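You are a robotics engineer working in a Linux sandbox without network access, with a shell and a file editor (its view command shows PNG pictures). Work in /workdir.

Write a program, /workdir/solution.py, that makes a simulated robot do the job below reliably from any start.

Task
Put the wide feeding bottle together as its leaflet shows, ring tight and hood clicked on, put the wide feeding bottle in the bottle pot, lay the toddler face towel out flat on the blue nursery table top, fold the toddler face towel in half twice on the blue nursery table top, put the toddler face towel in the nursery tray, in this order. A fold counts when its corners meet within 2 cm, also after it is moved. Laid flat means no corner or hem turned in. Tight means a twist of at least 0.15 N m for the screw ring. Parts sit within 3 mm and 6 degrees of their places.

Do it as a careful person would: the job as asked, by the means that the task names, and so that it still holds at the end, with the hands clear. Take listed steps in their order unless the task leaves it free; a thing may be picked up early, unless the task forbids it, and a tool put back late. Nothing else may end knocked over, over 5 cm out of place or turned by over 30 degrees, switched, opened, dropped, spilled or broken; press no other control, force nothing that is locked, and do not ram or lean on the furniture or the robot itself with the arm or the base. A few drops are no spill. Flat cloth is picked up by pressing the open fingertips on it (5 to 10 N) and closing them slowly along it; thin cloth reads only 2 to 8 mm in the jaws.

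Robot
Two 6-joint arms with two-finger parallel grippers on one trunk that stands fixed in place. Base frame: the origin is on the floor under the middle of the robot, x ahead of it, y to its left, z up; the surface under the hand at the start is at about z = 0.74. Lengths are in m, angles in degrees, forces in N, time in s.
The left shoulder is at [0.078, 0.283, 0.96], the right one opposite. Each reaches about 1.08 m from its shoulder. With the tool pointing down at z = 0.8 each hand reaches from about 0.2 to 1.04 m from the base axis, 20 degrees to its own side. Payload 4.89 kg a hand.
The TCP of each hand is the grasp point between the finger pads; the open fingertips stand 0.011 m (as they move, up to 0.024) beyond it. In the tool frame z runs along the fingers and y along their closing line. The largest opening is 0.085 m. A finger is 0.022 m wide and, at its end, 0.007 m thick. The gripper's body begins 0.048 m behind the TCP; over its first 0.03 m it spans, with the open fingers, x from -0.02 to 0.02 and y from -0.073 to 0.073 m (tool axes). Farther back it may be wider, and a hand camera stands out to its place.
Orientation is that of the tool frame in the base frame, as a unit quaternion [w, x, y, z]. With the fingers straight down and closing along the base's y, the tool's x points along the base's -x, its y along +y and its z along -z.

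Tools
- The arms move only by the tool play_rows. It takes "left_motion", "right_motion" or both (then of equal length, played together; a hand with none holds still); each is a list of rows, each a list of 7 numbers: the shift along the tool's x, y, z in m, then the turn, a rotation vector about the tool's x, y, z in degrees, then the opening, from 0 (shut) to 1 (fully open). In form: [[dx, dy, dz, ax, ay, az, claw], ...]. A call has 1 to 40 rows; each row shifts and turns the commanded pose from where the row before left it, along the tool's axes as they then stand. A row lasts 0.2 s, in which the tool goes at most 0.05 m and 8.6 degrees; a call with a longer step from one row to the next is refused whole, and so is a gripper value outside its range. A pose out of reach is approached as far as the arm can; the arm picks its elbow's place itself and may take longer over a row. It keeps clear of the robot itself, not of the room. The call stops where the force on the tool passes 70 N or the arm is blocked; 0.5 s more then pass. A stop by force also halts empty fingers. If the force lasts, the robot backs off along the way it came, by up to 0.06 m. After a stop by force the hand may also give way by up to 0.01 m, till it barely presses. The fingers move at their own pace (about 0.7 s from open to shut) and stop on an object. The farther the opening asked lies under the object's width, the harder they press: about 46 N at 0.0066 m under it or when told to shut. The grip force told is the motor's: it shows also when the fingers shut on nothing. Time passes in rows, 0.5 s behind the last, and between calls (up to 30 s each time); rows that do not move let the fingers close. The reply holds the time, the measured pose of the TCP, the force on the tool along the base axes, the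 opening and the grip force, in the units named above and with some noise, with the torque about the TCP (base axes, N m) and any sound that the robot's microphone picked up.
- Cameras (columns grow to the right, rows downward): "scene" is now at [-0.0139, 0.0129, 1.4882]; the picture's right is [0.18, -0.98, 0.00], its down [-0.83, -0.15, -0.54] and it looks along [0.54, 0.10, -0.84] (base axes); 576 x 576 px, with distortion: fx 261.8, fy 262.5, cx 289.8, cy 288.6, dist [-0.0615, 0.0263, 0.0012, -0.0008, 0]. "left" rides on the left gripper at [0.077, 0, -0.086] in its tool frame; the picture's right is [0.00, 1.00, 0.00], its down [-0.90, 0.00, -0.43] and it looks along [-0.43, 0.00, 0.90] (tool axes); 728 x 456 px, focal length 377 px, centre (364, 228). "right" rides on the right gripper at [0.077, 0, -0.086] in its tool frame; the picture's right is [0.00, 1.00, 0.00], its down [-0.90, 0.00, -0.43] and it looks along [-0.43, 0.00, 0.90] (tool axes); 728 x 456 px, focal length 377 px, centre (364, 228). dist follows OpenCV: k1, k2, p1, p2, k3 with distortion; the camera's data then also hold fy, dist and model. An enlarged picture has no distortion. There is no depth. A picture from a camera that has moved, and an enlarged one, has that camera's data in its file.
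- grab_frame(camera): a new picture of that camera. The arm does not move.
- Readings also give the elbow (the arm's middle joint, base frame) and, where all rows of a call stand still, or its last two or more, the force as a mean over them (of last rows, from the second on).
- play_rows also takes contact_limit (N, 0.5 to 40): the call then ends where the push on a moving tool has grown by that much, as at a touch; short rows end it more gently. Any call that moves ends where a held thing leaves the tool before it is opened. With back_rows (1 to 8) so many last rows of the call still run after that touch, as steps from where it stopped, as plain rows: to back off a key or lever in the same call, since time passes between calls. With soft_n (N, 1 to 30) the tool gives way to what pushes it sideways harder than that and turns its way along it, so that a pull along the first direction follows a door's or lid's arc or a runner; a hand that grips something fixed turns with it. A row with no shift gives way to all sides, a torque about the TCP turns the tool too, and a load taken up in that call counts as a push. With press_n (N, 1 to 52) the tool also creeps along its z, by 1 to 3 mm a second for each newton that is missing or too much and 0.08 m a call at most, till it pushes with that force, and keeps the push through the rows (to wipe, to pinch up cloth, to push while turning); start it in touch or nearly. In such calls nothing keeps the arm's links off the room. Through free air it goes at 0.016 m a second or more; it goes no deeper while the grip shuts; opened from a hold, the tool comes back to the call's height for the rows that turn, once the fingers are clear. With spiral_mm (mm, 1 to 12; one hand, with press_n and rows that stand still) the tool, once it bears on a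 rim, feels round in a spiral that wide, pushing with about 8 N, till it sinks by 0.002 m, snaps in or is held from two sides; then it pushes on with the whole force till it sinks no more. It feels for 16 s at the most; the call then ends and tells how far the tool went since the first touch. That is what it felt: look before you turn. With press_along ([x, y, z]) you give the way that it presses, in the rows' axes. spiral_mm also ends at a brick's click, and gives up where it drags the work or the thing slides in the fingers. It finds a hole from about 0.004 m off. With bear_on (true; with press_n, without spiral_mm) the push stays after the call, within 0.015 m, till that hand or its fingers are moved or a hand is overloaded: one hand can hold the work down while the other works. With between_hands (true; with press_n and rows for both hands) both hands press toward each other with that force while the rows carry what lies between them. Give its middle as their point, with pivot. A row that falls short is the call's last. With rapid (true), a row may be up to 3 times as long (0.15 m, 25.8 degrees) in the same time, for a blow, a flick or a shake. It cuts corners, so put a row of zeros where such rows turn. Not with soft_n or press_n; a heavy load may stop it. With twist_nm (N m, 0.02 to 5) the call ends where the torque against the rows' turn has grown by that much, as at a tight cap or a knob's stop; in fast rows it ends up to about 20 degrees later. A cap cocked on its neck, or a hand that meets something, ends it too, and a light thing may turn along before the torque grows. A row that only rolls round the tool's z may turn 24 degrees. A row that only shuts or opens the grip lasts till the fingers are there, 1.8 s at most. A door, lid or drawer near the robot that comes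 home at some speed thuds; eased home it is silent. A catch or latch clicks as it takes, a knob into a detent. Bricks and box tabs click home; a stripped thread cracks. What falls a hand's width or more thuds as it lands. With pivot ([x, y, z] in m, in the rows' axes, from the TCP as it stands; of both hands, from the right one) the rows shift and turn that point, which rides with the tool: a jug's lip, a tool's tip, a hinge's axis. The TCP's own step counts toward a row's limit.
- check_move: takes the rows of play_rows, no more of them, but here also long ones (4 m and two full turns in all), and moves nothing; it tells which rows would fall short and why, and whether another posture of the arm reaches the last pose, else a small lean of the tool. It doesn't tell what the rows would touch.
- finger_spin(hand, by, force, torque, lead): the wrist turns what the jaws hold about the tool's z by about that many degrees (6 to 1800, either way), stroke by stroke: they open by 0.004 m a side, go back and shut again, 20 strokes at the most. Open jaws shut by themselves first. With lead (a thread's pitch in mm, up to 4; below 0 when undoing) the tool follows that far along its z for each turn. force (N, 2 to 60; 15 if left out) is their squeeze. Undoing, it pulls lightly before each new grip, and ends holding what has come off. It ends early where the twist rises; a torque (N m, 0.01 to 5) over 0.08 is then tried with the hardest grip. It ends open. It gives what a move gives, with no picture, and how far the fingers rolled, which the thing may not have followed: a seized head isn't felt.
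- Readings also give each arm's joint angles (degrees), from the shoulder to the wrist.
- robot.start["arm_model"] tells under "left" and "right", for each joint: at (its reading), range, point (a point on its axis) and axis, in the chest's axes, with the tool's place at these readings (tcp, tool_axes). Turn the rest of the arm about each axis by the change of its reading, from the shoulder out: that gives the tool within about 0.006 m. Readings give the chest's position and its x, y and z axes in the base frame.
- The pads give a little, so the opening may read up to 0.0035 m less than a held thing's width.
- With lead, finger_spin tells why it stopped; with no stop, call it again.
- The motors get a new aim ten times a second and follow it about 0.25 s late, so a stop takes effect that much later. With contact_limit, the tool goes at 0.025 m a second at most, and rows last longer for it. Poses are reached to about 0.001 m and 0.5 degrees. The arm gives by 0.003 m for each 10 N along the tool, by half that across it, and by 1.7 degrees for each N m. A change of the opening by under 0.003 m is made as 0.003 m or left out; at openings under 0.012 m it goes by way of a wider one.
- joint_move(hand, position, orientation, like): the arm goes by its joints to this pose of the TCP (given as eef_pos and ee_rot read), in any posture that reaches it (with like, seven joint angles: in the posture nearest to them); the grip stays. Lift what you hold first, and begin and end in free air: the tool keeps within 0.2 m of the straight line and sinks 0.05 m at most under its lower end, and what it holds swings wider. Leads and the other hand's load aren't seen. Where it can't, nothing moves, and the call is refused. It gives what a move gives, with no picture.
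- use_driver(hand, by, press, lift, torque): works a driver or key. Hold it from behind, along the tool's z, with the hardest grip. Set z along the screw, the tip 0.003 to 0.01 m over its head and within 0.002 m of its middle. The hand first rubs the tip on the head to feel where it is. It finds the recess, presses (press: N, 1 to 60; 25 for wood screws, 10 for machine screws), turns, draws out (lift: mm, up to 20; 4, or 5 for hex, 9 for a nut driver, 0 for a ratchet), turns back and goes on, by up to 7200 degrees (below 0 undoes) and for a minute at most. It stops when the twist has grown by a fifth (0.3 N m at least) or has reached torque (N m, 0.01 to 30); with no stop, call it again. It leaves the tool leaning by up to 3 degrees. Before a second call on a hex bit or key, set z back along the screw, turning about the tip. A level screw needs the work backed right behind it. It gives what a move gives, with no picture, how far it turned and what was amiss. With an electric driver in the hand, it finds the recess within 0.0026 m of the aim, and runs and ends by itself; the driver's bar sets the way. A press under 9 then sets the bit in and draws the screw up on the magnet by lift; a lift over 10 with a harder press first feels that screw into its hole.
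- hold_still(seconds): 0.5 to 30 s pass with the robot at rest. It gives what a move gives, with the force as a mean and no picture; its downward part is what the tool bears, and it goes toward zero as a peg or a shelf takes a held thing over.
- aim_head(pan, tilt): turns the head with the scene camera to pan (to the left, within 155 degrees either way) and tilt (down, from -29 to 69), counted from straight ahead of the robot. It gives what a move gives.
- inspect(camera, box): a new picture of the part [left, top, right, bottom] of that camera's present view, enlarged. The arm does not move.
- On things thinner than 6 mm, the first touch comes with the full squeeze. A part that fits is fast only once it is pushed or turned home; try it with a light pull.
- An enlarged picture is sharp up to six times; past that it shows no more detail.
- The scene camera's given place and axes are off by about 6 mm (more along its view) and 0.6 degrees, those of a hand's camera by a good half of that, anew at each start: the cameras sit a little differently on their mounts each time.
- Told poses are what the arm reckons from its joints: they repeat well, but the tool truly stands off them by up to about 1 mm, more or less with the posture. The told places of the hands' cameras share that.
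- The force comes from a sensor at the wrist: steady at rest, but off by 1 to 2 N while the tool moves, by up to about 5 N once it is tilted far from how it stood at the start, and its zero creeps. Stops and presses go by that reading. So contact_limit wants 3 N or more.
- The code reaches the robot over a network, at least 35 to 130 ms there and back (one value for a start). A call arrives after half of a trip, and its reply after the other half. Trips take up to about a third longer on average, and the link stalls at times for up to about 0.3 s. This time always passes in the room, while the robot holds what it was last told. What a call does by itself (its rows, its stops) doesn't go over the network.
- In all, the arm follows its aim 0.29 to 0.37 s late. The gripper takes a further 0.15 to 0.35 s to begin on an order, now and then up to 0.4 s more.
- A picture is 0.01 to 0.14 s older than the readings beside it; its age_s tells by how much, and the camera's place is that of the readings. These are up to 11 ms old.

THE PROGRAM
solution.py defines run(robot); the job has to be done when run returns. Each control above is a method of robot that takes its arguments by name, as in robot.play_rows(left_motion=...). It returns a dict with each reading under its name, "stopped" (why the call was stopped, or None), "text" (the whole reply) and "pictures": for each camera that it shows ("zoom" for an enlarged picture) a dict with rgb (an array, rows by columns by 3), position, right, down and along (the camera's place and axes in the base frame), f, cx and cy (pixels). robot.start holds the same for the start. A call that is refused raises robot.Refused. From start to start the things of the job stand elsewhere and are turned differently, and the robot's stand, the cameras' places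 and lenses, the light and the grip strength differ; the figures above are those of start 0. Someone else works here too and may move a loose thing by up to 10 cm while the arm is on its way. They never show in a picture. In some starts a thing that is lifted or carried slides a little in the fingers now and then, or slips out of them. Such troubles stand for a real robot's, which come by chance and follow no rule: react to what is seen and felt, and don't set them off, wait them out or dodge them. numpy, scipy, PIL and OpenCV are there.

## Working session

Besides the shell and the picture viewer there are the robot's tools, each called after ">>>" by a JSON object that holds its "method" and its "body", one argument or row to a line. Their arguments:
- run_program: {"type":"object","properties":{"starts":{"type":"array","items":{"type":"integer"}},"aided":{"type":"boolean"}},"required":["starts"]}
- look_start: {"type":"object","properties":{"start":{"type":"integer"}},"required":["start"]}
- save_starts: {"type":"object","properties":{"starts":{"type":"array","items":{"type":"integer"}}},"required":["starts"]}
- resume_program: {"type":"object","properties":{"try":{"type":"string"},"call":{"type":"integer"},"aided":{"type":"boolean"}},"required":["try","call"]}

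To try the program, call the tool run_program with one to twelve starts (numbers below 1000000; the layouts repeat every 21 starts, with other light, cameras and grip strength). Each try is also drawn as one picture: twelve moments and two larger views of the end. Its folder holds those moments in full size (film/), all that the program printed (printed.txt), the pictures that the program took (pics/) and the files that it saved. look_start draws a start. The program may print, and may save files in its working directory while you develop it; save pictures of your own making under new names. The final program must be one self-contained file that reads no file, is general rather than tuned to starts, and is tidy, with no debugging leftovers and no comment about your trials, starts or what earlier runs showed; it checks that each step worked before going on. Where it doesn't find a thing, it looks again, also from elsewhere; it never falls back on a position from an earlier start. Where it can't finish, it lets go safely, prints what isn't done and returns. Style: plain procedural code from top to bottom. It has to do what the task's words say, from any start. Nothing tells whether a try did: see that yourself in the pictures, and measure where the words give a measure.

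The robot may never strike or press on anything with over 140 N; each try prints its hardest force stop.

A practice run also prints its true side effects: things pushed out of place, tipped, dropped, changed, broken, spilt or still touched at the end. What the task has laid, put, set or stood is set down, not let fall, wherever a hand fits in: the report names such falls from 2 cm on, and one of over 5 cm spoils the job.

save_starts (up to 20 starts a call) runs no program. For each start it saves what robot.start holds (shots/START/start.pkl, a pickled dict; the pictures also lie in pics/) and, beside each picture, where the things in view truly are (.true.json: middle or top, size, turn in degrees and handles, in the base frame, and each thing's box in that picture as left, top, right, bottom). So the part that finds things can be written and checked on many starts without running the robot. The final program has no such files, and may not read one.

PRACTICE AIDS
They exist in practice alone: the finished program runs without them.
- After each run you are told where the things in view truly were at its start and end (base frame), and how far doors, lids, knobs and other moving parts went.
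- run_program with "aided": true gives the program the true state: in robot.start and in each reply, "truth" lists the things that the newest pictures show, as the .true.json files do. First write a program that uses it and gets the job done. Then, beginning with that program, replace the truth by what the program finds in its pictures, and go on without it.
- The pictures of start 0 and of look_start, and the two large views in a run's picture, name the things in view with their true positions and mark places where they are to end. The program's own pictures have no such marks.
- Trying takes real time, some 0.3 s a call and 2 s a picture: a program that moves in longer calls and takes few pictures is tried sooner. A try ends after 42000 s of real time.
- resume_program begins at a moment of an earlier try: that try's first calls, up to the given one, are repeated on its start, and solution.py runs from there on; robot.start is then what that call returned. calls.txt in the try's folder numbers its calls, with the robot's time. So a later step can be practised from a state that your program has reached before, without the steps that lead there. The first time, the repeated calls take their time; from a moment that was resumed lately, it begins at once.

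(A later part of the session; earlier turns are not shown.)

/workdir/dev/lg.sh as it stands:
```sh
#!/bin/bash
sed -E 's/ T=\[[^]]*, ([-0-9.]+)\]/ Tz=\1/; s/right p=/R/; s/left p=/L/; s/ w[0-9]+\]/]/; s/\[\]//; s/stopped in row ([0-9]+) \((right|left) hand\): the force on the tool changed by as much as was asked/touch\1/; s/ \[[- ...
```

>>> {"method": "run_program", "body": {
  "starts": [0,6,3,2,12,13,16,17,18,19,20,10],
  "aided": true
}}

```text
start 0: the program ran to its end; ended at 289 s after 157 calls; force stops 1, the hardest at 70 N; side effects: none; picture: runs/008_start0/film.png
truly, at the start (base frame, m): wide feeding bottle middle [0.593, -0.027, 0.792], turned 84.0 degrees; grip sleeve middle [0.658, 0.096, 0.756], turned 127.0 degrees; air vent middle [0.541, 0.263, 0.75], turned -76.0 degrees; amber teat middle [0.475, 0.199, 0.76], turned 114.0 degrees; screw ring middle [0.519, 0.11, 0.751], turned -159.0 degrees; teat hood middle [0.421, -0.03, 0.766], turned 76.0 degrees; bottle pot top [0.368, -0.138, 0.744], turned -108.0 degrees; toddler face towel middle [0.53, 0.475, 0.767], its own corners [[0.61, 0.503, 0.776], [0.62, 0.433, 0.747], [0.601, 0.451, 0.76], [0.464, 0.573, 0.747]], 26% lying open; blue nursery table top top [0.655, 0.15, 0.74], turned -90.0 degrees; nursery tray top [0.592, -0.212, 0.744], turned -98.0 degrees; nursery tray middle [0.592, -0.212, 0.757], turned -98.0 degrees; bottle pot middle [0.368, -0.138, 0.77], turned -108.0 degrees; bottle leaflet middle [0.854, 0.161, 0.873], turned -97.0 degrees; small towel basket middle [0.531, 0.512, 0.762], turned -113.0 degrees
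truly, at the end (base frame, m): wide feeding bottle middle [0.368, -0.138, 0.796], turned -7.0 degrees; grip sleeve middle [0.47, 0.188, 0.758], turned 70.0 degrees; air vent middle [0.468, 0.259, 0.75], turned -76.0 degrees; amber teat middle [0.473, 0.201, 0.76], turned 114.0 degrees; screw ring middle [0.368, -0.138, 0.849], turned -102.0 degrees; teat hood middle [0.368, -0.138, 0.876], turned 116.0 degrees; bottle pot top [0.368, -0.138, 0.744], turned -108.0 degrees; toddler face towel middle [0.53, 0.475, 0.767], its own corners [[0.61, 0.503, 0.776], [0.62, 0.433, 0.747], [0.601, 0.451, 0.76], [0.464, 0.573, 0.747]], 26% lying open; blue nursery table top top [0.655, 0.15, 0.74], turned -90.0 degrees; nursery tray top [0.592, -0.212, 0.744], turned -98.0 degrees; bottle pot middle [0.368, -0.138, 0.77], turned -108.0 degrees; nursery tray middle [0.592, -0.212, 0.757], turned -98.0 degrees; small towel basket middle [0.531, 0.512, 0.762], turned -113.0 degrees

start 6: the program ran to its end; ended at 258 s after 150 calls; force stops 0; side effects: none; picture: runs/008_start6/film.png
truly, at the start (base frame, m): wide feeding bottle middle [0.609, 0.069, 0.792], turned 103.0 degrees; grip sleeve middle [0.435, 0.153, 0.756], turned -90.0 degrees; air vent middle [0.571, 0.185, 0.75], turned 9.0 degrees; amber teat middle [0.512, -0.062, 0.76], turned -162.0 degrees; screw ring middle [0.354, 0.049, 0.751], turned -8.0 degrees; teat hood middle [0.494, 0.069, 0.766], turned 174.0 degrees; bottle pot top [0.369, -0.248, 0.744], turned -110.0 degrees; toddler face towel middle [0.529, 0.426, 0.767], its own corners [[0.611, 0.455, 0.776], [0.62, 0.383, 0.747], [0.602, 0.406, 0.762], [0.461, 0.524, 0.747]], 26% lying open; blue nursery table top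 top [0.655, 0.1, 0.74], turned -90.0 degrees; nursery tray top [0.583, -0.267, 0.744], turned -88.0 degrees; nursery tray middle [0.583, -0.267, 0.757], turned -88.0 degrees; small towel basket middle [0.539, 0.457, 0.762], turned -93.0 degrees; bottle pot middle [0.369, -0.248, 0.77], turned -110.0 degrees; bottle leaflet middle [0.848, 0.052, 0.873], turned -83.0 degrees
truly, at the end (base frame, m):

start 3: the program ran to its end; ended at 269 s after 154 calls; force stops 2, the hardest at 84 N; side effects: none; picture: runs/008_start3/film.png
truly, at the start (base frame, m): wide feeding bottle middle [0.548, -0.04, 0.792], turned -22.0 degrees; grip sleeve middle [0.379, 0.013, 0.756], turned -171.0 degrees; air vent middle [0.401, 0.107, 0.75], turned 40.0 degrees; amber teat middle [0.636, -0.035, 0.76], turned -139.0 degrees; screw ring middle [0.634, 0.053, 0.751], turned -6.0 degrees; teat hood middle [0.358, -0.114, 0.766], turned -170.0 degrees; bottle pot top [0.35, -0.272, 0.744], turned -108.0 degrees; toddler face towel middle [0.528, 0.325, 0.766], its own corners [[0.611, 0.353, 0.776], [0.62, 0.283, 0.748], [0.602, 0.301, 0.761], [0.463, 0.423, 0.747]], 26% lying open; blue nursery table top top [0.655, 0.0, 0.74], turned -90.0 degrees; nursery tray top [0.56, -0.245, 0.744], turned -87.0 degrees; nursery tray middle [0.56, -0.245, 0.757], turned -87.0 degrees; small towel basket middle [0.551, 0.349, 0.762], turned -91.0 degrees; bottle pot middle [0.35, -0.272, 0.77], turned -108.0 degrees; bottle leaflet middle [0.809, -0.04, 0.873], turned -90.0 degrees
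truly, at the end (base frame, m): wide feeding bottle middle [0.336, 0.375, 0.792], turned -28.0 degrees; grip sleeve middle [0.369, 0.271, 0.756], turned -165.0 degrees; air vent middle [0.364, 0.27, 0.75], turned 136.0 degrees; amber teat middle [0.333, 0.326, 0.75], turned -168.0 degrees; screw ring middle [0.412, 0.064, 0.751], turned 168.0 degrees; teat hood middle [0.351, -0.271, 0.77], turned -138.0 degrees; bottle pot top [0.35, -0.272, 0.744], turned -108.0 degrees; toddler face towel middle [0.528, 0.325, 0.766], its own corners [[0.611, 0.353, 0.776], [0.62, 0.283, 0.748], [0.602, 0.301, 0.761], [0.463, 0.423, 0.747]], 26% lying open; blue nursery table top top [0.655, 0.0, 0.74], turned -90.0 degrees; nursery tray top [0.56, -0.245, 0.744], turned -87.0 degrees; bottle pot middle [0.35, -0.272, 0.77], turned -108.0 degrees; nursery tray middle [0.56, -0.245, 0.757], turned -87.0 degrees; small towel basket middle [0.551, 0.349, 0.762], turned -91.0 degrees

start 2: the program ran to its end; ended at 351 s after 168 calls; force stops 0; side effects: none; picture: runs/008_start2/film.png
truly, at the start (base frame, m): wide feeding bottle middle [0.646, 0.046, 0.792], turned -44.0 degrees; grip sleeve middle [0.506, 0.075, 0.756], turned -85.0 degrees; air vent middle [0.402, 0.088, 0.75], turned 92.0 degrees; amber teat middle [0.693, 0.165, 0.76], turned 177.0 degrees; screw ring middle [0.544, -0.103, 0.751], turned -147.0 degrees; teat hood middle [0.642, -0.125, 0.766], turned -94.0 degrees; toddler face towel middle [0.579, 0.373, 0.765], its own corners [[0.657, 0.414, 0.788], [0.653, 0.334, 0.76], [0.655, 0.362, 0.758], [0.515, 0.474, 0.748]], 28% lying open; blue nursery table top top [0.705, 0.05, 0.74], turned -90.0 degrees; nursery tray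 top [0.712, -0.334, 0.744], turned -96.0 degrees; nursery tray middle [0.712, -0.334, 0.757], turned -96.0 degrees; bottle pot middle [0.499, -0.339, 0.77], turned -77.0 degrees; small towel basket middle [0.562, 0.406, 0.762], turned -119.0 degrees
truly, at the end (base frame, m): wide feeding bottle middle [0.513, -0.559, 0.792], turned -46.0 degrees; grip sleeve middle [0.573, -0.554, 0.756], turned -81.0 degrees; air vent middle [0.625, -0.553, 0.75], turned 93.0 degrees; amber teat middle [0.69, -0.555, 0.76], turned 174.0 degrees; screw ring middle [0.755, -0.556, 0.751], turned -147.0 degrees; teat hood middle [0.806, -0.552, 0.766], turned -94.0 degrees; bottle pot top [0.499, -0.339, 0.744], turned -77.0 degrees; toddler face towel middle [0.713, -0.323, 0.76], its own corners [[0.634, -0.359, 0.78], [0.646, -0.372, 0.748], [0.66, -0.369, 0.755], [0.677, -0.405, 0.747]], 24% lying open; blue nursery table top top [0.705, 0.05, 0.74], turned -90.0 degrees; bottle pot middle [0.499, -0.339, 0.77], turned -77.0 degrees; small towel basket middle [0.562, 0.406, 0.762], turned -119.0 degrees; nursery tray middle [0.712, -0.334, 0.757], turned -96.0 degrees

start 12: the program ran to its end; ended at 254 s after 107 calls; force stops 0; side effects: none; picture: runs/008_start12/film.png
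truly, at the start (base frame, m): wide feeding bottle middle [0.637, 0.082, 0.792], turned 146.0 degrees; grip sleeve middle [0.377, 0.135, 0.756], turned -151.0 degrees; air vent middle [0.541, 0.054, 0.75], turned -79.0 degrees; amber teat middle [0.489, 0.176, 0.76], turned 0.0 degrees; screw ring middle [0.597, -0.063, 0.751], turned -86.0 degrees; teat hood middle [0.438, 0.039, 0.766], turned 151.0 degrees; toddler face towel middle [0.529, 0.371, 0.765], its own corners [[0.61, 0.403, 0.776], [0.62, 0.332, 0.748], [0.601, 0.355, 0.759], [0.465, 0.446, 0.782]], 28% lying open; blue nursery table top top [0.655, 0.05, 0.74], turned -90.0 degrees; nursery tray top [0.635, -0.308, 0.744], turned -68.0 degrees; nursery tray middle [0.635, -0.308, 0.757], turned -68.0 degrees; bottle pot middle [0.408, -0.268, 0.77], turned -104.0 degrees; bottle leaflet middle [0.858, 0.074, 0.873], turned -78.0 degrees; small towel basket middle [0.53, 0.356, 0.762], turned -77.0 degrees
truly, at the end (base frame, m): wide feeding bottle middle [0.412, -0.534, 0.792], turned 144.0 degrees; grip sleeve middle [0.468, -0.528, 0.773], turned -148.0 degrees; air vent middle [0.555, -0.532, 0.75], turned -81.0 degrees; amber teat middle [0.615, -0.524, 0.76], turned 1.0 degrees; screw ring middle [0.679, -0.534, 0.751], turned -86.0 degrees; teat hood middle [0.731, -0.517, 0.766], turned 159.0 degrees; bottle pot top [0.408, -0.268, 0.744], turned -104.0 degrees; toddler face towel middle [0.544, -0.061, 0.761], its own corners [[0.597, 0.086, 0.743], [0.458, 0.011, 0.743], [0.586, -0.088, 0.743], [0.539, 0.01, 0.773]], 28% lying open; blue nursery table top top [0.655, 0.05, 0.74], turned -90.0 degrees; nursery tray top [0.635, -0.308, 0.744], turned -68.0 degrees; bottle pot middle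 [0.408, -0.268, 0.77], turned -104.0 degrees; small towel basket middle [0.526, 0.367, 0.762], turned -80.0 degrees; nursery tray middle [0.635, -0.308, 0.757], turned -68.0 degrees

start 13: the program ran to its end; ended at 412 s after 185 calls; force stops 1, the hardest at 70 N; side effects: feed bottle on the floor; picture: runs/008_start13/film.png
truly, at the start (base frame, m): wide feeding bottle middle [0.59, 0.302, 0.792], turned -22.0 degrees; grip sleeve middle [0.383, 0.132, 0.756], turned -32.0 degrees; air vent middle [0.571, 0.199, 0.75], turned 162.0 degrees; amber teat middle [0.515, 0.082, 0.76], turned -68.0 degrees; screw ring middle [0.617, 0.083, 0.751], turned 99.0 degrees; teat hood middle [0.283, 0.066, 0.766], turned -74.0 degrees; bottle pot top [0.297, -0.122, 0.744], turned -78.0 degrees; toddler face towel middle [0.48, 0.478, 0.769], its own corners [[0.56, 0.504, 0.776], [0.57, 0.432, 0.748], [0.554, 0.455, 0.77], [0.408, 0.574, 0.747]], 25% lying open; blue nursery table top top [0.605, 0.15, 0.74], turned -90.0 degrees; nursery tray top [0.595, -0.189, 0.744], turned -79.0 degrees; nursery tray middle [0.595, -0.189, 0.757], turned -79.0 degrees; small towel basket middle [0.482, 0.52, 0.762], turned -99.0 degrees; bottle pot middle [0.297, -0.122, 0.77], turned -78.0 degrees; bottle leaflet middle [0.804, 0.209, 0.873], turned -81.0 degrees
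truly, at the end (base frame, m): grip sleeve middle [0.455, -0.409, 0.756], turned -33.0 degrees; air vent middle [0.666, 0.149, 0.75], turned -163.0 degrees; amber teat middle [0.574, -0.403, 0.76], turned -75.0 degrees; screw ring middle [0.62, -0.415, 0.751], turned 97.0 degrees; teat hood middle [0.654, -0.464, 0.766], turned -42.0 degrees; bottle pot top [0.297, -0.122, 0.744], turned -78.0 degrees; toddler face towel middle [0.508, 0.108, 0.753], its own corners [[0.38, 0.026, 0.743], [0.395, -0.005, 0.743], [0.542, 0.074, 0.791], [0.572, 0.082, 0.743]], 41% lying open; blue nursery table top top [0.605, 0.15, 0.74], turned -90.0 degrees; nursery tray top [0.595, -0.189, 0.744], turned -79.0 degrees; small towel basket middle [0.482, 0.52, 0.762], turned -99.0 degrees; nursery tray middle [0.595, -0.189, 0.757], turned -79.0 degrees; bottle pot middle [0.297, -0.122, 0.77], turned -78.0 degrees

start 16: the program ran to its end; ended at 261 s after 110 calls; force stops 1, the hardest at 70 N; side effects: none; picture: runs/008_start16/film.png
truly, at the start (base frame, m): wide feeding bottle middle [0.572, -0.169, 0.792], turned -120.0 degrees; grip sleeve middle [0.628, 0.018, 0.756], turned 166.0 degrees; air vent middle [0.518, -0.004, 0.75], turned -128.0 degrees; amber teat middle [0.48, -0.068, 0.76], turned -95.0 degrees; screw ring middle [0.336, 0.026, 0.751], turned 101.0 degrees; teat hood middle [0.603, -0.081, 0.766], turned 14.0 degrees; bottle pot top [0.375, -0.236, 0.744], turned -88.0 degrees; toddler face towel middle [0.529, 0.322, 0.765], its own corners [[0.611, 0.354, 0.776], [0.62, 0.283, 0.748], [0.603, 0.306, 0.759], [0.466, 0.42, 0.747]], 28% lying open; blue nursery table top top [0.655, 0.0, 0.74], turned -90.0 degrees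; nursery tray top [0.645, -0.37, 0.744], turned -119.0 degrees; nursery tray middle [0.645, -0.37, 0.757], turned -119.0 degrees; small towel basket middle [0.546, 0.326, 0.762], turned -107.0 degrees; bottle leaflet middle [0.825, 0.048, 0.873], turned -92.0 degrees; bottle pot middle [0.375, -0.236, 0.77], turned -88.0 degrees
truly, at the end (base frame, m): wide feeding bottle middle [0.523, -0.62, 0.766], turned 0.0 degrees; grip sleeve middle [0.382, -0.029, 0.77], turned 46.0 degrees; air vent middle [0.566, -0.591, 0.75], turned -129.0 degrees; amber teat middle [0.623, -0.592, 0.76], turned -105.0 degrees; screw ring middle [0.682, -0.593, 0.751], turned 101.0 degrees; teat hood middle [0.741, -0.591, 0.766], turned 15.0 degrees; bottle pot top [0.375, -0.236, 0.744], turned -88.0 degrees; toddler face towel middle [0.427, 0.039, 0.758], its own corners [[0.405, 0.109, 0.743], [0.54, 0.124, 0.75], [0.343, 0.101, 0.764], [0.361, -0.086, 0.743]], 35% lying open; blue nursery table top top [0.655, 0.0, 0.74], turned -90.0 degrees; nursery tray top [0.645, -0.37, 0.744], turned -119.0 degrees; bottle pot middle [0.375, -0.236, 0.77], turned -88.0 degrees; small towel basket middle [0.546, 0.326, 0.762], turned -107.0 degrees; nursery tray middle [0.645, -0.37, 0.757], turned -119.0 degrees

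start 17: the program ran to its end; ended at 307 s after 129 calls; force stops 0; side effects: none; picture: runs/008_start17/film.png
truly, at the start (base frame, m): wide feeding bottle middle [0.683, -0.181, 0.792], turned -176.0 degrees; grip sleeve middle [0.563, -0.124, 0.756], turned 94.0 degrees; air vent middle [0.501, 0.009, 0.75], turned 168.0 degrees; amber teat middle [0.564, 0.017, 0.76], turned 119.0 degrees; screw ring middle [0.701, -0.039, 0.751], turned 0.0 degrees; teat hood middle [0.482, -0.107, 0.766], turned -65.0 degrees; bottle pot top [0.4, -0.273, 0.744], turned -101.0 degrees; toddler face towel middle [0.583, 0.276, 0.768], its own corners [[0.662, 0.306, 0.776], [0.671, 0.233, 0.75], [0.656, 0.257, 0.759], [0.541, 0.368, 0.75]], 25% lying open; blue nursery table top top [0.705, -0.05, 0.74], turned -90.0 degrees; nursery tray top [0.607, -0.371, 0.744], turned -93.0 degrees; small towel basket middle [0.631, 0.296, 0.762], turned -114.0 degrees; nursery tray middle [0.607, -0.371, 0.757], turned -93.0 degrees; bottle pot middle [0.4, -0.273, 0.77], turned -101.0 degrees
truly, at the end (base frame, m): wide feeding bottle middle [0.41, -0.589, 0.792], turned -174.0 degrees; grip sleeve middle [0.469, -0.591, 0.761], turned 96.0 degrees; air vent middle [0.535, -0.583, 0.75], turned 169.0 degrees; amber teat middle [0.587, -0.599, 0.76], turned 115.0 degrees; screw ring middle [0.647, -0.588, 0.751], turned 0.0 degrees; teat hood middle [0.709, -0.593, 0.766], turned -65.0 degrees; bottle pot top [0.4, -0.273, 0.744], turned -101.0 degrees; toddler face towel middle [0.533, -0.043, 0.745], its own corners [[0.449, 0.084, 0.746], [0.409, -0.174, 0.743], [0.685, -0.18, 0.744], [0.692, 0.086, 0.743]], 85% lying open; blue nursery table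 top top [0.705, -0.05, 0.74], turned -90.0 degrees; nursery tray top [0.607, -0.371, 0.744], turned -93.0 degrees; bottle pot middle [0.4, -0.273, 0.77], turned -101.0 degrees; nursery tray middle [0.607, -0.371, 0.757], turned -93.0 degrees; small towel basket middle [0.631, 0.296, 0.762], turned -114.0 degrees

start 18: the program ran to its end; ended at 252 s after 109 calls; force stops 0; side effects: feed vent on the floor; picture: runs/008_start18/film.png
truly, at the start (base frame, m): wide feeding bottle middle [0.653, -0.011, 0.792], turned -140.0 degrees; grip sleeve middle [0.595, 0.103, 0.756], turned -91.0 degrees; air vent middle [0.758, 0.177, 0.75], turned 146.0 degrees; amber teat middle [0.614, -0.085, 0.76], turned 1.0 degrees; screw ring middle [0.762, 0.094, 0.751], turned 74.0 degrees; teat hood middle [0.789, 0.006, 0.766], turned -28.0 degrees; bottle pot top [0.635, -0.278, 0.744], turned -120.0 degrees; toddler face towel middle [0.679, 0.373, 0.765], its own corners [[0.764, 0.4, 0.773], [0.771, 0.332, 0.753], [0.757, 0.355, 0.766], [0.605, 0.474, 0.747]], 28% lying open; blue nursery table top top [0.805, 0.05, 0.74], turned -90.0 degrees; nursery tray top [0.826, -0.255, 0.744], turned -91.0 degrees; bottle pot middle [0.635, -0.278, 0.77], turned -120.0 degrees; small towel basket middle [0.674, 0.362, 0.762], turned -105.0 degrees; nursery tray middle [0.826, -0.255, 0.757], turned -91.0 degrees
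truly, at the end (base frame, m): wide feeding bottle middle [0.626, -0.475, 0.792], turned -138.0 degrees; grip sleeve middle [0.686, -0.475, 0.756], turned -91.0 degrees; air vent middle [0.667, 0.664, 0.01], turned 146.0 degrees; amber teat middle [0.807, -0.476, 0.76], turned 2.0 degrees; screw ring middle [0.865, -0.478, 0.751], turned 76.0 degrees; teat hood middle [0.934, -0.48, 0.766], turned -31.0 degrees; toddler face towel middle [0.664, -0.004, 0.752], its own corners [[0.776, 0.121, 0.751], [0.571, 0.039, 0.743], [0.603, -0.123, 0.743], [0.683, 0.07, 0.753]], 36% lying open; blue nursery table top top [0.805, 0.05, 0.74], turned -90.0 degrees; nursery tray top [0.826, -0.255, 0.744], turned -91.0 degrees; bottle pot middle [0.635, -0.278, 0.77], turned -120.0 degrees; small towel basket middle [0.67, 0.399, 0.762], turned -103.0 degrees

start 19: the program ran to its end; ended at 281 s after 132 calls; force stops 0; side effects: none; picture: runs/008_start19/film.png
truly, at the start (base frame, m): wide feeding bottle middle [0.547, 0.299, 0.792], turned -20.0 degrees; grip sleeve middle [0.599, 0.158, 0.756], turned -84.0 degrees; air vent middle [0.564, 0.079, 0.75], turned 48.0 degrees; amber teat middle [0.765, 0.089, 0.76], turned -26.0 degrees; screw ring middle [0.69, 0.078, 0.751], turned 35.0 degrees; teat hood middle [0.678, 0.198, 0.766], turned -180.0 degrees; bottle pot top [0.451, -0.137, 0.744], turned -79.0 degrees; toddler face towel middle [0.629, 0.479, 0.768], its own corners [[0.71, 0.507, 0.776], [0.714, 0.431, 0.747], [0.705, 0.463, 0.771], [0.566, 0.576, 0.747]], 26% lying open; blue nursery table top top [0.755, 0.15, 0.74], turned -90.0 degrees; nursery tray top [0.662, -0.163, 0.744], turned -107.0 degrees; small towel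 basket middle [0.62, 0.52, 0.762], turned -105.0 degrees; bottle pot middle [0.451, -0.137, 0.77], turned -79.0 degrees; nursery tray middle [0.662, -0.163, 0.757], turned -107.0 degrees
truly, at the end (base frame, m): wide feeding bottle middle [0.463, -0.386, 0.792], turned -21.0 degrees; grip sleeve middle [0.521, -0.383, 0.756], turned -81.0 degrees; air vent middle [0.576, -0.385, 0.75], turned 49.0 degrees; amber teat middle [0.64, -0.385, 0.76], turned -25.0 degrees; screw ring middle [0.702, -0.383, 0.751], turned 36.0 degrees; teat hood middle [0.752, -0.393, 0.766], turned -179.0 degrees; toddler face towel middle [0.662, -0.163, 0.758], its own corners [[0.564, -0.206, 0.748], [0.585, -0.199, 0.752], [0.573, -0.19, 0.747], [0.57, -0.198, 0.766]], 27% lying open; blue nursery table top top [0.755, 0.15, 0.74], turned -90.0 degrees; nursery tray top [0.662, -0.163, 0.744], turned -107.0 degrees; small towel basket middle [0.62, 0.52, 0.762], turned -105.0 degrees; bottle pot middle [0.451, -0.137, 0.77], turned -79.0 degrees; nursery tray middle [0.662, -0.163, 0.757], turned -107.0 degrees

start 20: the program ran to its end; ended at 250 s after 107 calls; force stops 0; side effects: none; picture: runs/008_start20/film.png
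truly, at the start (base frame, m): wide feeding bottle middle [0.536, 0.14, 0.792], turned 4.0 degrees; grip sleeve middle [0.659, -0.014, 0.756], turned -140.0 degrees; air vent middle [0.389, -0.102, 0.75], turned 113.0 degrees; amber teat middle [0.747, -0.021, 0.76], turned 54.0 degrees; screw ring middle [0.687, -0.112, 0.751], turned -93.0 degrees; teat hood middle [0.542, -0.078, 0.766], turned -158.0 degrees; toddler face towel middle [0.581, 0.335, 0.772], its own corners [[0.65, 0.372, 0.777], [0.667, 0.294, 0.747], [0.645, 0.311, 0.757], [0.527, 0.423, 0.747]], 25% lying open; blue nursery table top top [0.705, 0.0, 0.74], turned -90.0 degrees; nursery tray top [0.643, -0.376, 0.744], turned -100.0 degrees; nursery tray middle [0.643, -0.376, 0.757], turned -100.0 degrees; bottle pot middle [0.43, -0.345, 0.77], turned -84.0 degrees; small towel basket middle [0.623, 0.389, 0.762], turned -97.0 degrees
truly, at the end (base frame, m): wide feeding bottle middle [0.445, -0.598, 0.792], turned 3.0 degrees; grip sleeve middle [0.503, -0.598, 0.761], turned -143.0 degrees; air vent middle [0.55, -0.588, 0.75], turned 114.0 degrees; amber teat middle [0.596, -0.566, 0.751], turned 43.0 degrees; screw ring middle [0.684, -0.597, 0.751], turned -94.0 degrees; teat hood middle [0.734, -0.592, 0.766], turned -159.0 degrees; bottle pot top [0.43, -0.345, 0.744], turned -84.0 degrees; toddler face towel middle [0.582, 0.062, 0.749], its own corners [[0.719, -0.1, 0.754], [0.503, -0.032, 0.743], [0.537, 0.238, 0.743], [0.461, 0.001, 0.743]], 53% lying open; blue nursery table top top [0.705, 0.0, 0.74], turned -90.0 degrees; nursery tray top [0.643, -0.376, 0.744], turned -100.0 degrees; bottle pot middle [0.43, -0.345, 0.77], turned -84.0 degrees; small towel basket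 middle [0.623, 0.389, 0.762], turned -97.0 degrees; nursery tray middle [0.643, -0.376, 0.757], turned -100.0 degrees

start 10: the program ran to its end; ended at 299 s after 126 calls; force stops 0; side effects: none; picture: runs/008_start10/film.png
truly, at the start (base frame, m): wide feeding bottle middle [0.656, -0.112, 0.792], turned -36.0 degrees; grip sleeve middle [0.52, 0.034, 0.756], turned 27.0 degrees; air vent middle [0.719, 0.075, 0.75], turned -171.0 degrees; amber teat middle [0.747, -0.076, 0.76], turned -148.0 degrees; screw ring middle [0.605, 0.132, 0.751], turned -178.0 degrees; teat hood middle [0.625, 0.048, 0.766], turned -12.0 degrees; bottle pot top [0.45, -0.262, 0.744], turned -92.0 degrees; toddler face towel middle [0.633, 0.335, 0.775], its own corners [[0.704, 0.365, 0.781], [0.727, 0.289, 0.747], [0.701, 0.313, 0.764], [0.578, 0.425, 0.769]], 23% lying open; blue nursery table top top [0.755, 0.0, 0.74], turned -90.0 degrees; nursery tray top [0.647, -0.371, 0.744], turned -85.0 degrees; bottle pot middle [0.45, -0.262, 0.77], turned -92.0 degrees; nursery tray middle [0.647, -0.371, 0.757], turned -85.0 degrees; small towel basket middle [0.693, 0.383, 0.762], turned -91.0 degrees
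truly, at the end (base frame, m): wide feeding bottle middle [0.446, -0.59, 0.792], turned -37.0 degrees; grip sleeve middle [0.507, -0.591, 0.756], turned 32.0 degrees; air vent middle [0.566, -0.59, 0.75], turned -168.0 degrees; amber teat middle [0.627, -0.583, 0.76], turned -145.0 degrees; screw ring middle [0.683, -0.593, 0.751], turned -176.0 degrees; teat hood middle [0.722, -0.566, 0.764], turned 44.0 degrees; bottle pot top [0.45, -0.262, 0.744], turned -92.0 degrees; toddler face towel middle [0.589, -0.005, 0.745], its own corners [[0.439, 0.124, 0.748], [0.455, -0.131, 0.743], [0.744, -0.139, 0.743], [0.745, 0.128, 0.743]], 88% lying open; blue nursery table top top [0.755, 0.0, 0.74], turned -90.0 degrees; nursery tray top [0.647, -0.371, 0.744], turned -85.0 degrees; bottle pot middle [0.45, -0.262, 0.77], turned -92.0 degrees; nursery tray middle [0.647, -0.371, 0.757], turned -85.0 degrees; small towel basket middle [0.693, 0.383, 0.762], turned -91.0 degrees
```

```bash
cd /workdir
W=150 dev/lg.sh runs/008_start6/log.txt | sed -E 's/F=\[[^]]*,([-0-9.]+)\]/Fz\1/; s/Tz=[-0-9.]+ //; s/yaw=//' | grep -v exact | head -150
```

```text
wall 19:13:10
start 6
[2.7]  L[0.4507,0.55,1.08] -0.0 Fz-1.0 op=0.0852 gf=0.1   
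[2.7]  R[0.611,0.067,0.9101] -0.0 Fz-0.2 op=0.0852 gf=0.2   
TRUE first [('bottle',[0.609,0.069,0.792],0,103.0)]
spot [np.float64(0.6600000000000004),np.float64(0.029999999999999943)]
[8.6]  R[0.6604,0.03,0.8501] -0.0 Fz-0.2 op=0.0548 gf=0.0
[9.9]  R[0.6621,0.0322,0.91] -0.0 Fz-0.4 op=0.0548 gf=0.0   
[13.7]  R[0.6625,0.0325,0.8501] 90.2 Fz0.4 op=0.0548 gf=0.1
[15.2] grip R[0.6624,0.0325,0.8502] 90.2 Fz0.6 op=0.0348 gf=18.7
[18.7] second R[0.6624,0.0324,0.8501] 0.2 Fz0.1 op=0.0348 gf=18.9
[20.6]  R[0.6621,0.0321,0.9105] 0.2 Fz-0.7 op=0.0552 gf=0.2   
TRUE centred0 [('bottle',[0.662,0.031,0.792],0,105.0)]
B [0.66240028 0.0324    ]
[23.4]  R[0.4377,0.1555,0.8404] 0.2 Fz0.1 op=0.0752 gf=0.1   
TRUE sleeve_above [('sleeve',[0.435,0.153,0.756],0,-90.0)]
[26.6]  R[0.4374,0.1554,0.7623] 49.8 Fz0.6 op=0.0752 gf=0.1
[27.8] grip R[0.4374,0.1554,0.7623] 49.8 Fz1.6 op=0.0564 gf=1.0
[31.2] second R[0.4373,0.1555,0.7628] -40.3 Fz1.2 op=0.0472 gf=1.2
TRUE sleeve_held [('sleeve',[0.438,0.155,0.756],0,-90.0)]
[33.2]  R[0.4372,0.1555,0.774] -40.3 Fz-0.6 op=0.0472 gf=1.9
TRUE sleeve_up [('sleeve',[0.437,0.155,0.756],0,-91.0)]
[36.0]  R[0.4372,0.1555,0.774] -40.3 Fz-0.7 op=0.0472 gf=1.3
TRUE sleeve_up2 [('sleeve',[0.437,0.155,0.756],0,-91.0)]
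[38.5]  R[0.4379,0.1555,0.7726] -40.2 Fz0.9 op=0.0468 gf=1.4   
TRUE sleeve_up3 [('sleeve',[0.438,0.155,0.756],0,-91.0)]
[41.7]  R[0.6623,0.0323,0.8827] 0.1 Fz-0.2 op=0.0464 gf=0.8
TRUE sleeve_over [('bottle',[0.694,0.015,0.796],12,98.0),('sleeve',[0.663,0.032,0.858],1,-52.0)]
[45.6]  R[0.6629,0.0324,0.809] -0.0 Fz0.1 op=0.0464 gf=1.0   
TRUE sleeve_down [('bottle',[0.714,0.009,0.792],0,100.0),('sleeve',[0.67,0.031,0.779],78,-87.0)]
[48.0]  R[0.6627,0.0325,0.9113] -0.0 Fz0.2 op=0.0704 gf=0.1   
TRUE sleeve_on [('bottle',[0.714,0.009,0.792],0,100.0),('sleeve',[0.662,0.033,0.769],90,-94.0)]
[49.2]  R[0.6629,0.0325,0.911] -0.0 Fz-0.2 op=0.0704 gf=0.0
[53.1]  R[0.663,0.0324,0.8517] 89.8 Fz0.1 op=0.0556 gf=0.1
[54.5] grip R[0.663,0.0324,0.8517] 89.8 Fz0.2 op=0.0336 gf=0.1
[57.9] second R[0.6628,0.0324,0.8516] 0.2 Fz-0.4 op=0.0336 gf=0.1
[59.8]  R[0.6629,0.0327,0.9113] 0.2 Fz-0.1 op=0.0556 gf=0.1   
TRUE centred1 [('bottle',[0.713,0.004,0.792],0,107.0),('sleeve',[0.662,0.033,0.769],90,-94.0)]
B [0.66299999 0.03239943]
[62.3]  R[0.5729,0.1873,0.8418] 0.2 Fz-0.2 op=0.0556 gf=0.0   
TRUE vent_above [('r vent',[0.571,0.185,0.75],0,9.0)]
[65.4]  R[0.5732,0.1872,0.7732] 49.9 Fz-0.1 op=0.0556 gf=0.1
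[66.6] grip R[0.5732,0.1872,0.7732] 49.9 Fz-0.1 op=0.0336 gf=0.0
[70.0] second R[0.573,0.1871,0.773] -40.2 Fz0.0 op=0.0304 gf=0.0
TRUE vent_held 
[72.9]  R[0.6635,0.0324,0.8911] -0.2 Fz0.4 op=0.0304 gf=0.0
TRUE vent_over [('bottle',[0.713,0.004,0.792],0,107.0),('sleeve',[0.662,0.033,0.769],90,-94.0)]
[78.0]  R[0.6624,0.0321,0.8593] -0.2 Fz0.5 op=0.0304 gf=0.0   
TRUE vent_down [('bottle',[0.713,0.004,0.792],0,107.0),('sleeve',[0.662,0.033,0.769],90,-94.0)]
[80.3]  R[0.6631,0.0324,0.9114] -0.2 Fz-0.9 op=0.0556 gf=0.1   
TRUE vent_on [('bottle',[0.713,0.004,0.792],0,107.0),('sleeve',[0.662,0.033,0.769],90,-94.0)]
[82.8]  R[0.5141,-0.0601,0.8412] -0.2 Fz0.6 op=0.0504 gf=0.1   
TRUE teat_above [('r teat',[0.512,-0.062,0.76],0,-162.0)]
[85.9]  R[0.5142,-0.0598,0.7627] 49.8 Fz-0.2 op=0.0504 gf=0.0
[87.3] grip R[0.5144,-0.0601,0.7636] 49.8 Fz2.5 op=0.0332 gf=2.6
[90.6] second R[0.5144,-0.06,0.7636] -40.3 Fz1.4 op=0.0332 gf=2.5
TRUE teat_held [('r teat',[0.514,-0.06,0.76],0,-162.0)]
[92.5]  R[0.5143,-0.0599,0.775] -40.3 Fz-0.9 op=0.0316 gf=0.1 [-0.66,-0.28,-0.77] STOP ['stopped in row 5 (right hand): the he
TRUE teat_up [('r teat',[0.514,-0.061,0.76],0,-162.0)]
[95.4]  R[0.6635,0.0313,0.887] -0.2 Fz-0.4 op=0.0316 gf=0.1
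TRUE teat_over [('bottle',[0.713,0.004,0.792],0,107.0),('sleeve',[0.662,0.033,0.769],90,-94.0)]
[100.5]  R[0.6631,0.0329,0.8676] -0.3 Fz0.2 op=0.0316 gf=0.0   
TRUE teat_down [('bottle',[0.713,0.004,0.792],0,107.0),('sleeve',[0.662,0.033,0.769],90,-94.0)]
[102.4]  R[0.6631,0.0315,0.9105] -0.3 Fz-0.1 op=0.0548 gf=0.0   
TRUE teat_on [('bottle',[0.713,0.004,0.792],0,107.0),('sleeve',[0.662,0.033,0.769],90,-94.0)]
[103.7]  R[0.663,0.0314,0.9105] -0.3 Fz-0.3 op=0.0548 gf=0.1
[107.5]  R[0.663,0.0319,0.851] 89.6 Fz0.0 op=0.0548 gf=0.0
[108.8] grip R[0.663,0.0318,0.8511] 89.6 Fz0.1 op=0.0328 gf=0.0
[112.2] second R[0.6629,0.0318,0.851] -0.3 Fz0.4 op=0.0328 gf=0.1
[114.0]  R[0.6629,0.0316,0.9109] -0.3 Fz-0.3 op=0.0548 gf=0.1   
TRUE centred2 [('bottle',[0.713,0.003,0.792],0,109.0),('sleeve',[0.662,0.033,0.769],90,-94.0)]
B [0.66299999 0.03179929]
[117.1]  R[0.356,0.0518,0.8409] -0.3 Fz-0.2 op=0.0676 gf=0.1   
TRUE ring_above [('w ring',[0.354,0.049,0.751],0,-8.0)]
[120.2]  R[0.3566,0.0519,0.7633] 49.5 Fz0.5 op=0.0676 gf=0.1
[121.4] grip R[0.3567,0.052,0.7637] 49.5 Fz0.7 op=0.0504 gf=18.4
[125.5] second R[0.3565,0.0519,0.7633] -40.5 Fz0.6 op=0.0504 gf=38.5
TRUE ring_held [('w ring',[0.356,0.051,0.751],0,-8.0)]
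[130.9]  R[0.6635,0.0309,0.9209] 99.7 Fz-0.4 op=0.0504 gf=38.8
TRUE ring_over [('bottle',[0.713,0.003,0.792],0,109.0),('sleeve',[0.662,0.033,0.769],90,-94.0),('w ring',[0.662,0.031,0.909],0,132.0)]
[134.9]  R[0.6622,0.0309,0.8833] 99.7 Fz0.4 op=0.0504 gf=38.8
[138.2] free R[0.663,0.0321,0.883] 99.7 Fz0.1 op=0.0504 gf=38.6
[141.7] offset (0,0) R[0.6631,0.0321,0.8562] 99.7 Fz0.3 op=0.0504 gf=38.5   
[142.9] pressed R[0.6635,0.032,0.8466] 99.7 Fz0.2 op=0.0504 gf=39.1
TORQUE [0.07,0.03,0.01]
TRUE ring_down0 [('bottle',[0.713,0.003,0.792],0,109.0),('sleeve',[0.662,0.033,0.769],90,-94.0),('w ring',[0.663,0.032,0.835],0,132.0)]
[145.1]  R[0.6633,0.032,0.8855] 99.7 Fz-0.7 op=0.0504 gf=38.3
TORQUE [0.06,-0.05,-0.01]
[148.5] free R[0.6623,0.0319,0.8856] 99.7 Fz-0.5 op=0.0504 gf=38.4
[152.3] offset (-0.5,0) R[0.6622,0.0311,0.8553] 99.7 Fz0.5 op=0.0504 gf=38.9   
[153.6] pressed R[0.6624,0.0312,0.8461] 99.7 Fz0.1 op=0.0504 gf=38.6
TORQUE [0.05,-0.07,0.01]
TRUE ring_down1 [('bottle',[0.713,0.003,0.792],0,109.0),('sleeve',[0.662,0.033,0.769],90,-94.0),('w ring',[0.662,0.031,0.834],0,132.0)]
[155.9]  R[0.6622,0.031,0.8852] 99.7 Fz-1.0 op=0.0504 gf=38.4
TORQUE [0.06,-0.08,0.0]
[159.2] free R[0.6619,0.0321,0.8849] 99.7 Fz-0.5 op=0.0504 gf=38.7
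[163.1] offset (-1,0) R[0.6621,0.0314,0.8545] 99.7 Fz-0.1 op=0.05 gf=36.4   
[164.3] pressed R[0.6622,0.0315,0.8451] 99.7 Fz0.7 op=0.05 gf=36.7
TORQUE [0.08,-0.02,0.01]
TRUE ring_down2 [('bottle',[0.713,0.003,0.792],0,109.0),('sleeve',[0.662,0.033,0.769],90,-94.0),('w ring',[0.662,0.031,0.833],0,138.0)]
[166.8]  R[0.6617,0.0312,0.8852] 99.7 Fz-0.9 op=0.05 gf=36.6
TORQUE [0.02,-0.09,-0.01]
[170.1] free R[0.6624,0.0325,0.885] 99.7 Fz-0.3 op=0.05 gf=37.0
[173.9] offset (0,0) R[0.6629,0.0325,0.855] 99.7 Fz0.4 op=0.05 gf=36.9   
[175.2] pressed R[0.663,0.0325,0.8457] 99.7 Fz0.2 op=0.05 gf=36.8
TORQUE [0.04,-0.05,0.01]
TRUE ring_down3 [('bottle',[0.713,0.003,0.792],0,109.0),('sleeve',[0.662,0.033,0.769],90,-94.0),('w ring',[0.663,0.032,0.834],0,138.0)]
[178.0] roll 200 {'press_n': 8} R[0.6625,0.0327,0.8183] -100.1 Fz0.0 op=0.05 gf=36.8   
TRUE ring_turned [('sleeve',[0.662,0.033,0.768],90,-95.0),('w ring',[0.663,0.032,0.807],1,-61.0)]
[179.7]  R[0.6635,0.0318,0.8333] -100.2 Fz-1.0 op=0.05 gf=36.5   
TRUE lifted [('sleeve',[0.662,0.033,0.77],90,-95.0),('w ring',[0.663,0.031,0.821],1,-61.0)]
[185.5]  L[0.5321,0.0179,0.9921] -75.0 Fz0.3 op=0.0852 gf=0.1   
[185.5]  R[0.55,-0.0501,0.9964] -100.1 Fz-0.1 op=0.05 gf=36.4   
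[187.1]  L[0.5496,-0.049,0.9795] -75.2 Fz0.7 op=0.0852 gf=0.2   
[192.8] grip L[0.5496,-0.0487,0.9795] -75.0 Fz1.3 op=0.0736 gf=38.7
[192.8]  R[0.55,-0.0502,0.9964] -100.2 Fz-0.2 op=0.05 gf=34.7
[195.1] grip R[0.5502,-0.0501,0.9959] -99.8 Fz-1.7 op=0.06 gf=0.2
[198.3] roll -230.0 {} R[0.5512,-0.0517,0.9962] 129.8 Fz-1.4 op=0.0616 gf=0.0   
[200.2] grip R[0.5514,-0.0513,0.9974] 129.9 Fz2.3 op=0.046 gf=39.1
[202.1] roll 240 {'twist_nm': 0.25} R[0.5485,-0.0519,0.9983] 78.2 Fz0.8 op=0.0444 gf=31.1  STOP ['stopped in row 5 (right hand
[202.1]  L[0.5512,-0.0465,0.9787] -75.4 Fz-0.1 op=0.0 gf=30.8  STOP ['stopped in row 5 (right hand): the torque grew by the amo
TRUE tight [('r teat',[0.514,-0.061,0.76],0,-162.0),('w ring',[0.553,-0.032,1.011],26,111.0)]
[211.5]  L[0.4533,0.5536,1.0765] -0.3 Fz-0.1 op=0.0848 gf=0.1   
[215.2]  R[0.6641,0.0318,0.8238] -0.2 Fz0.1 op=0.0324 gf=0.0  STOP ['stopped in row 14 (right hand): the held thing left the to
[217.5]  R[0.6638,0.0314,0.8112] -0.2 Fz5.0 op=0.0 gf=28.7  STOP ['touch9']
[221.0]  R[0.6634,0.0314,0.9291] -0.2 Fz0.0 op=0.07 gf=0.0   
TRUE stood 
[223.4]  R[0.4959,0.0714,0.8387] -0.2 Fz0.0 op=0.07 gf=0.0   
TRUE hood_above 
[226.5]  R[0.4961,0.0713,0.7793] 49.6 Fz-0.3 op=0.07 gf=0.0
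[227.8] grip R[0.4961,0.0713,0.7795] 49.6 Fz-0.2 op=0.0504 gf=18.4
[231.7] second R[0.496,0.0713,0.7794] -40.2 Fz0.0 op=0.0504 gf=39.1
TRUE hood_held 
[234.8]  R[0.6635,0.0314,0.9436] -0.5 Fz-0.7 op=0.0504 gf=38.5
TRUE hood_over 
[242.8]  R[0.6639,0.0314,0.869] -0.5 Fz0.2 op=0.0504 gf=38.6   
TRUE hood_down 
[244.4] pressed R[0.6639,0.0313,0.8454] -0.5 Fz0.4 op=0.0504 gf=38.3
[245.9]  R[0.6636,0.0312,0.892] -0.5 Fz-0.5 op=0.0504 gf=38.6   
[247.0]  R[0.6637,0.0312,0.8918] -0.5 Fz-0.7 op=0.0504 gf=38.4
TRUE hood_lifted 
[250.1]  R[0.3685,-0.2464,0.9362] -0.5 Fz-0.1 op=0.0504 gf=38.5   
TRUE pot_over 
[255.0]  R[0.3685,-0.2471,0.8358] -0.5 Fz0.4 op=0.0504 gf=38.2   
[257.2]  R[0.3684,-0.2471,0.9808] -0.5 Fz-0.9 op=0.0752 gf=0.1   
TRUE pot_in 
wall 19:29:28
```

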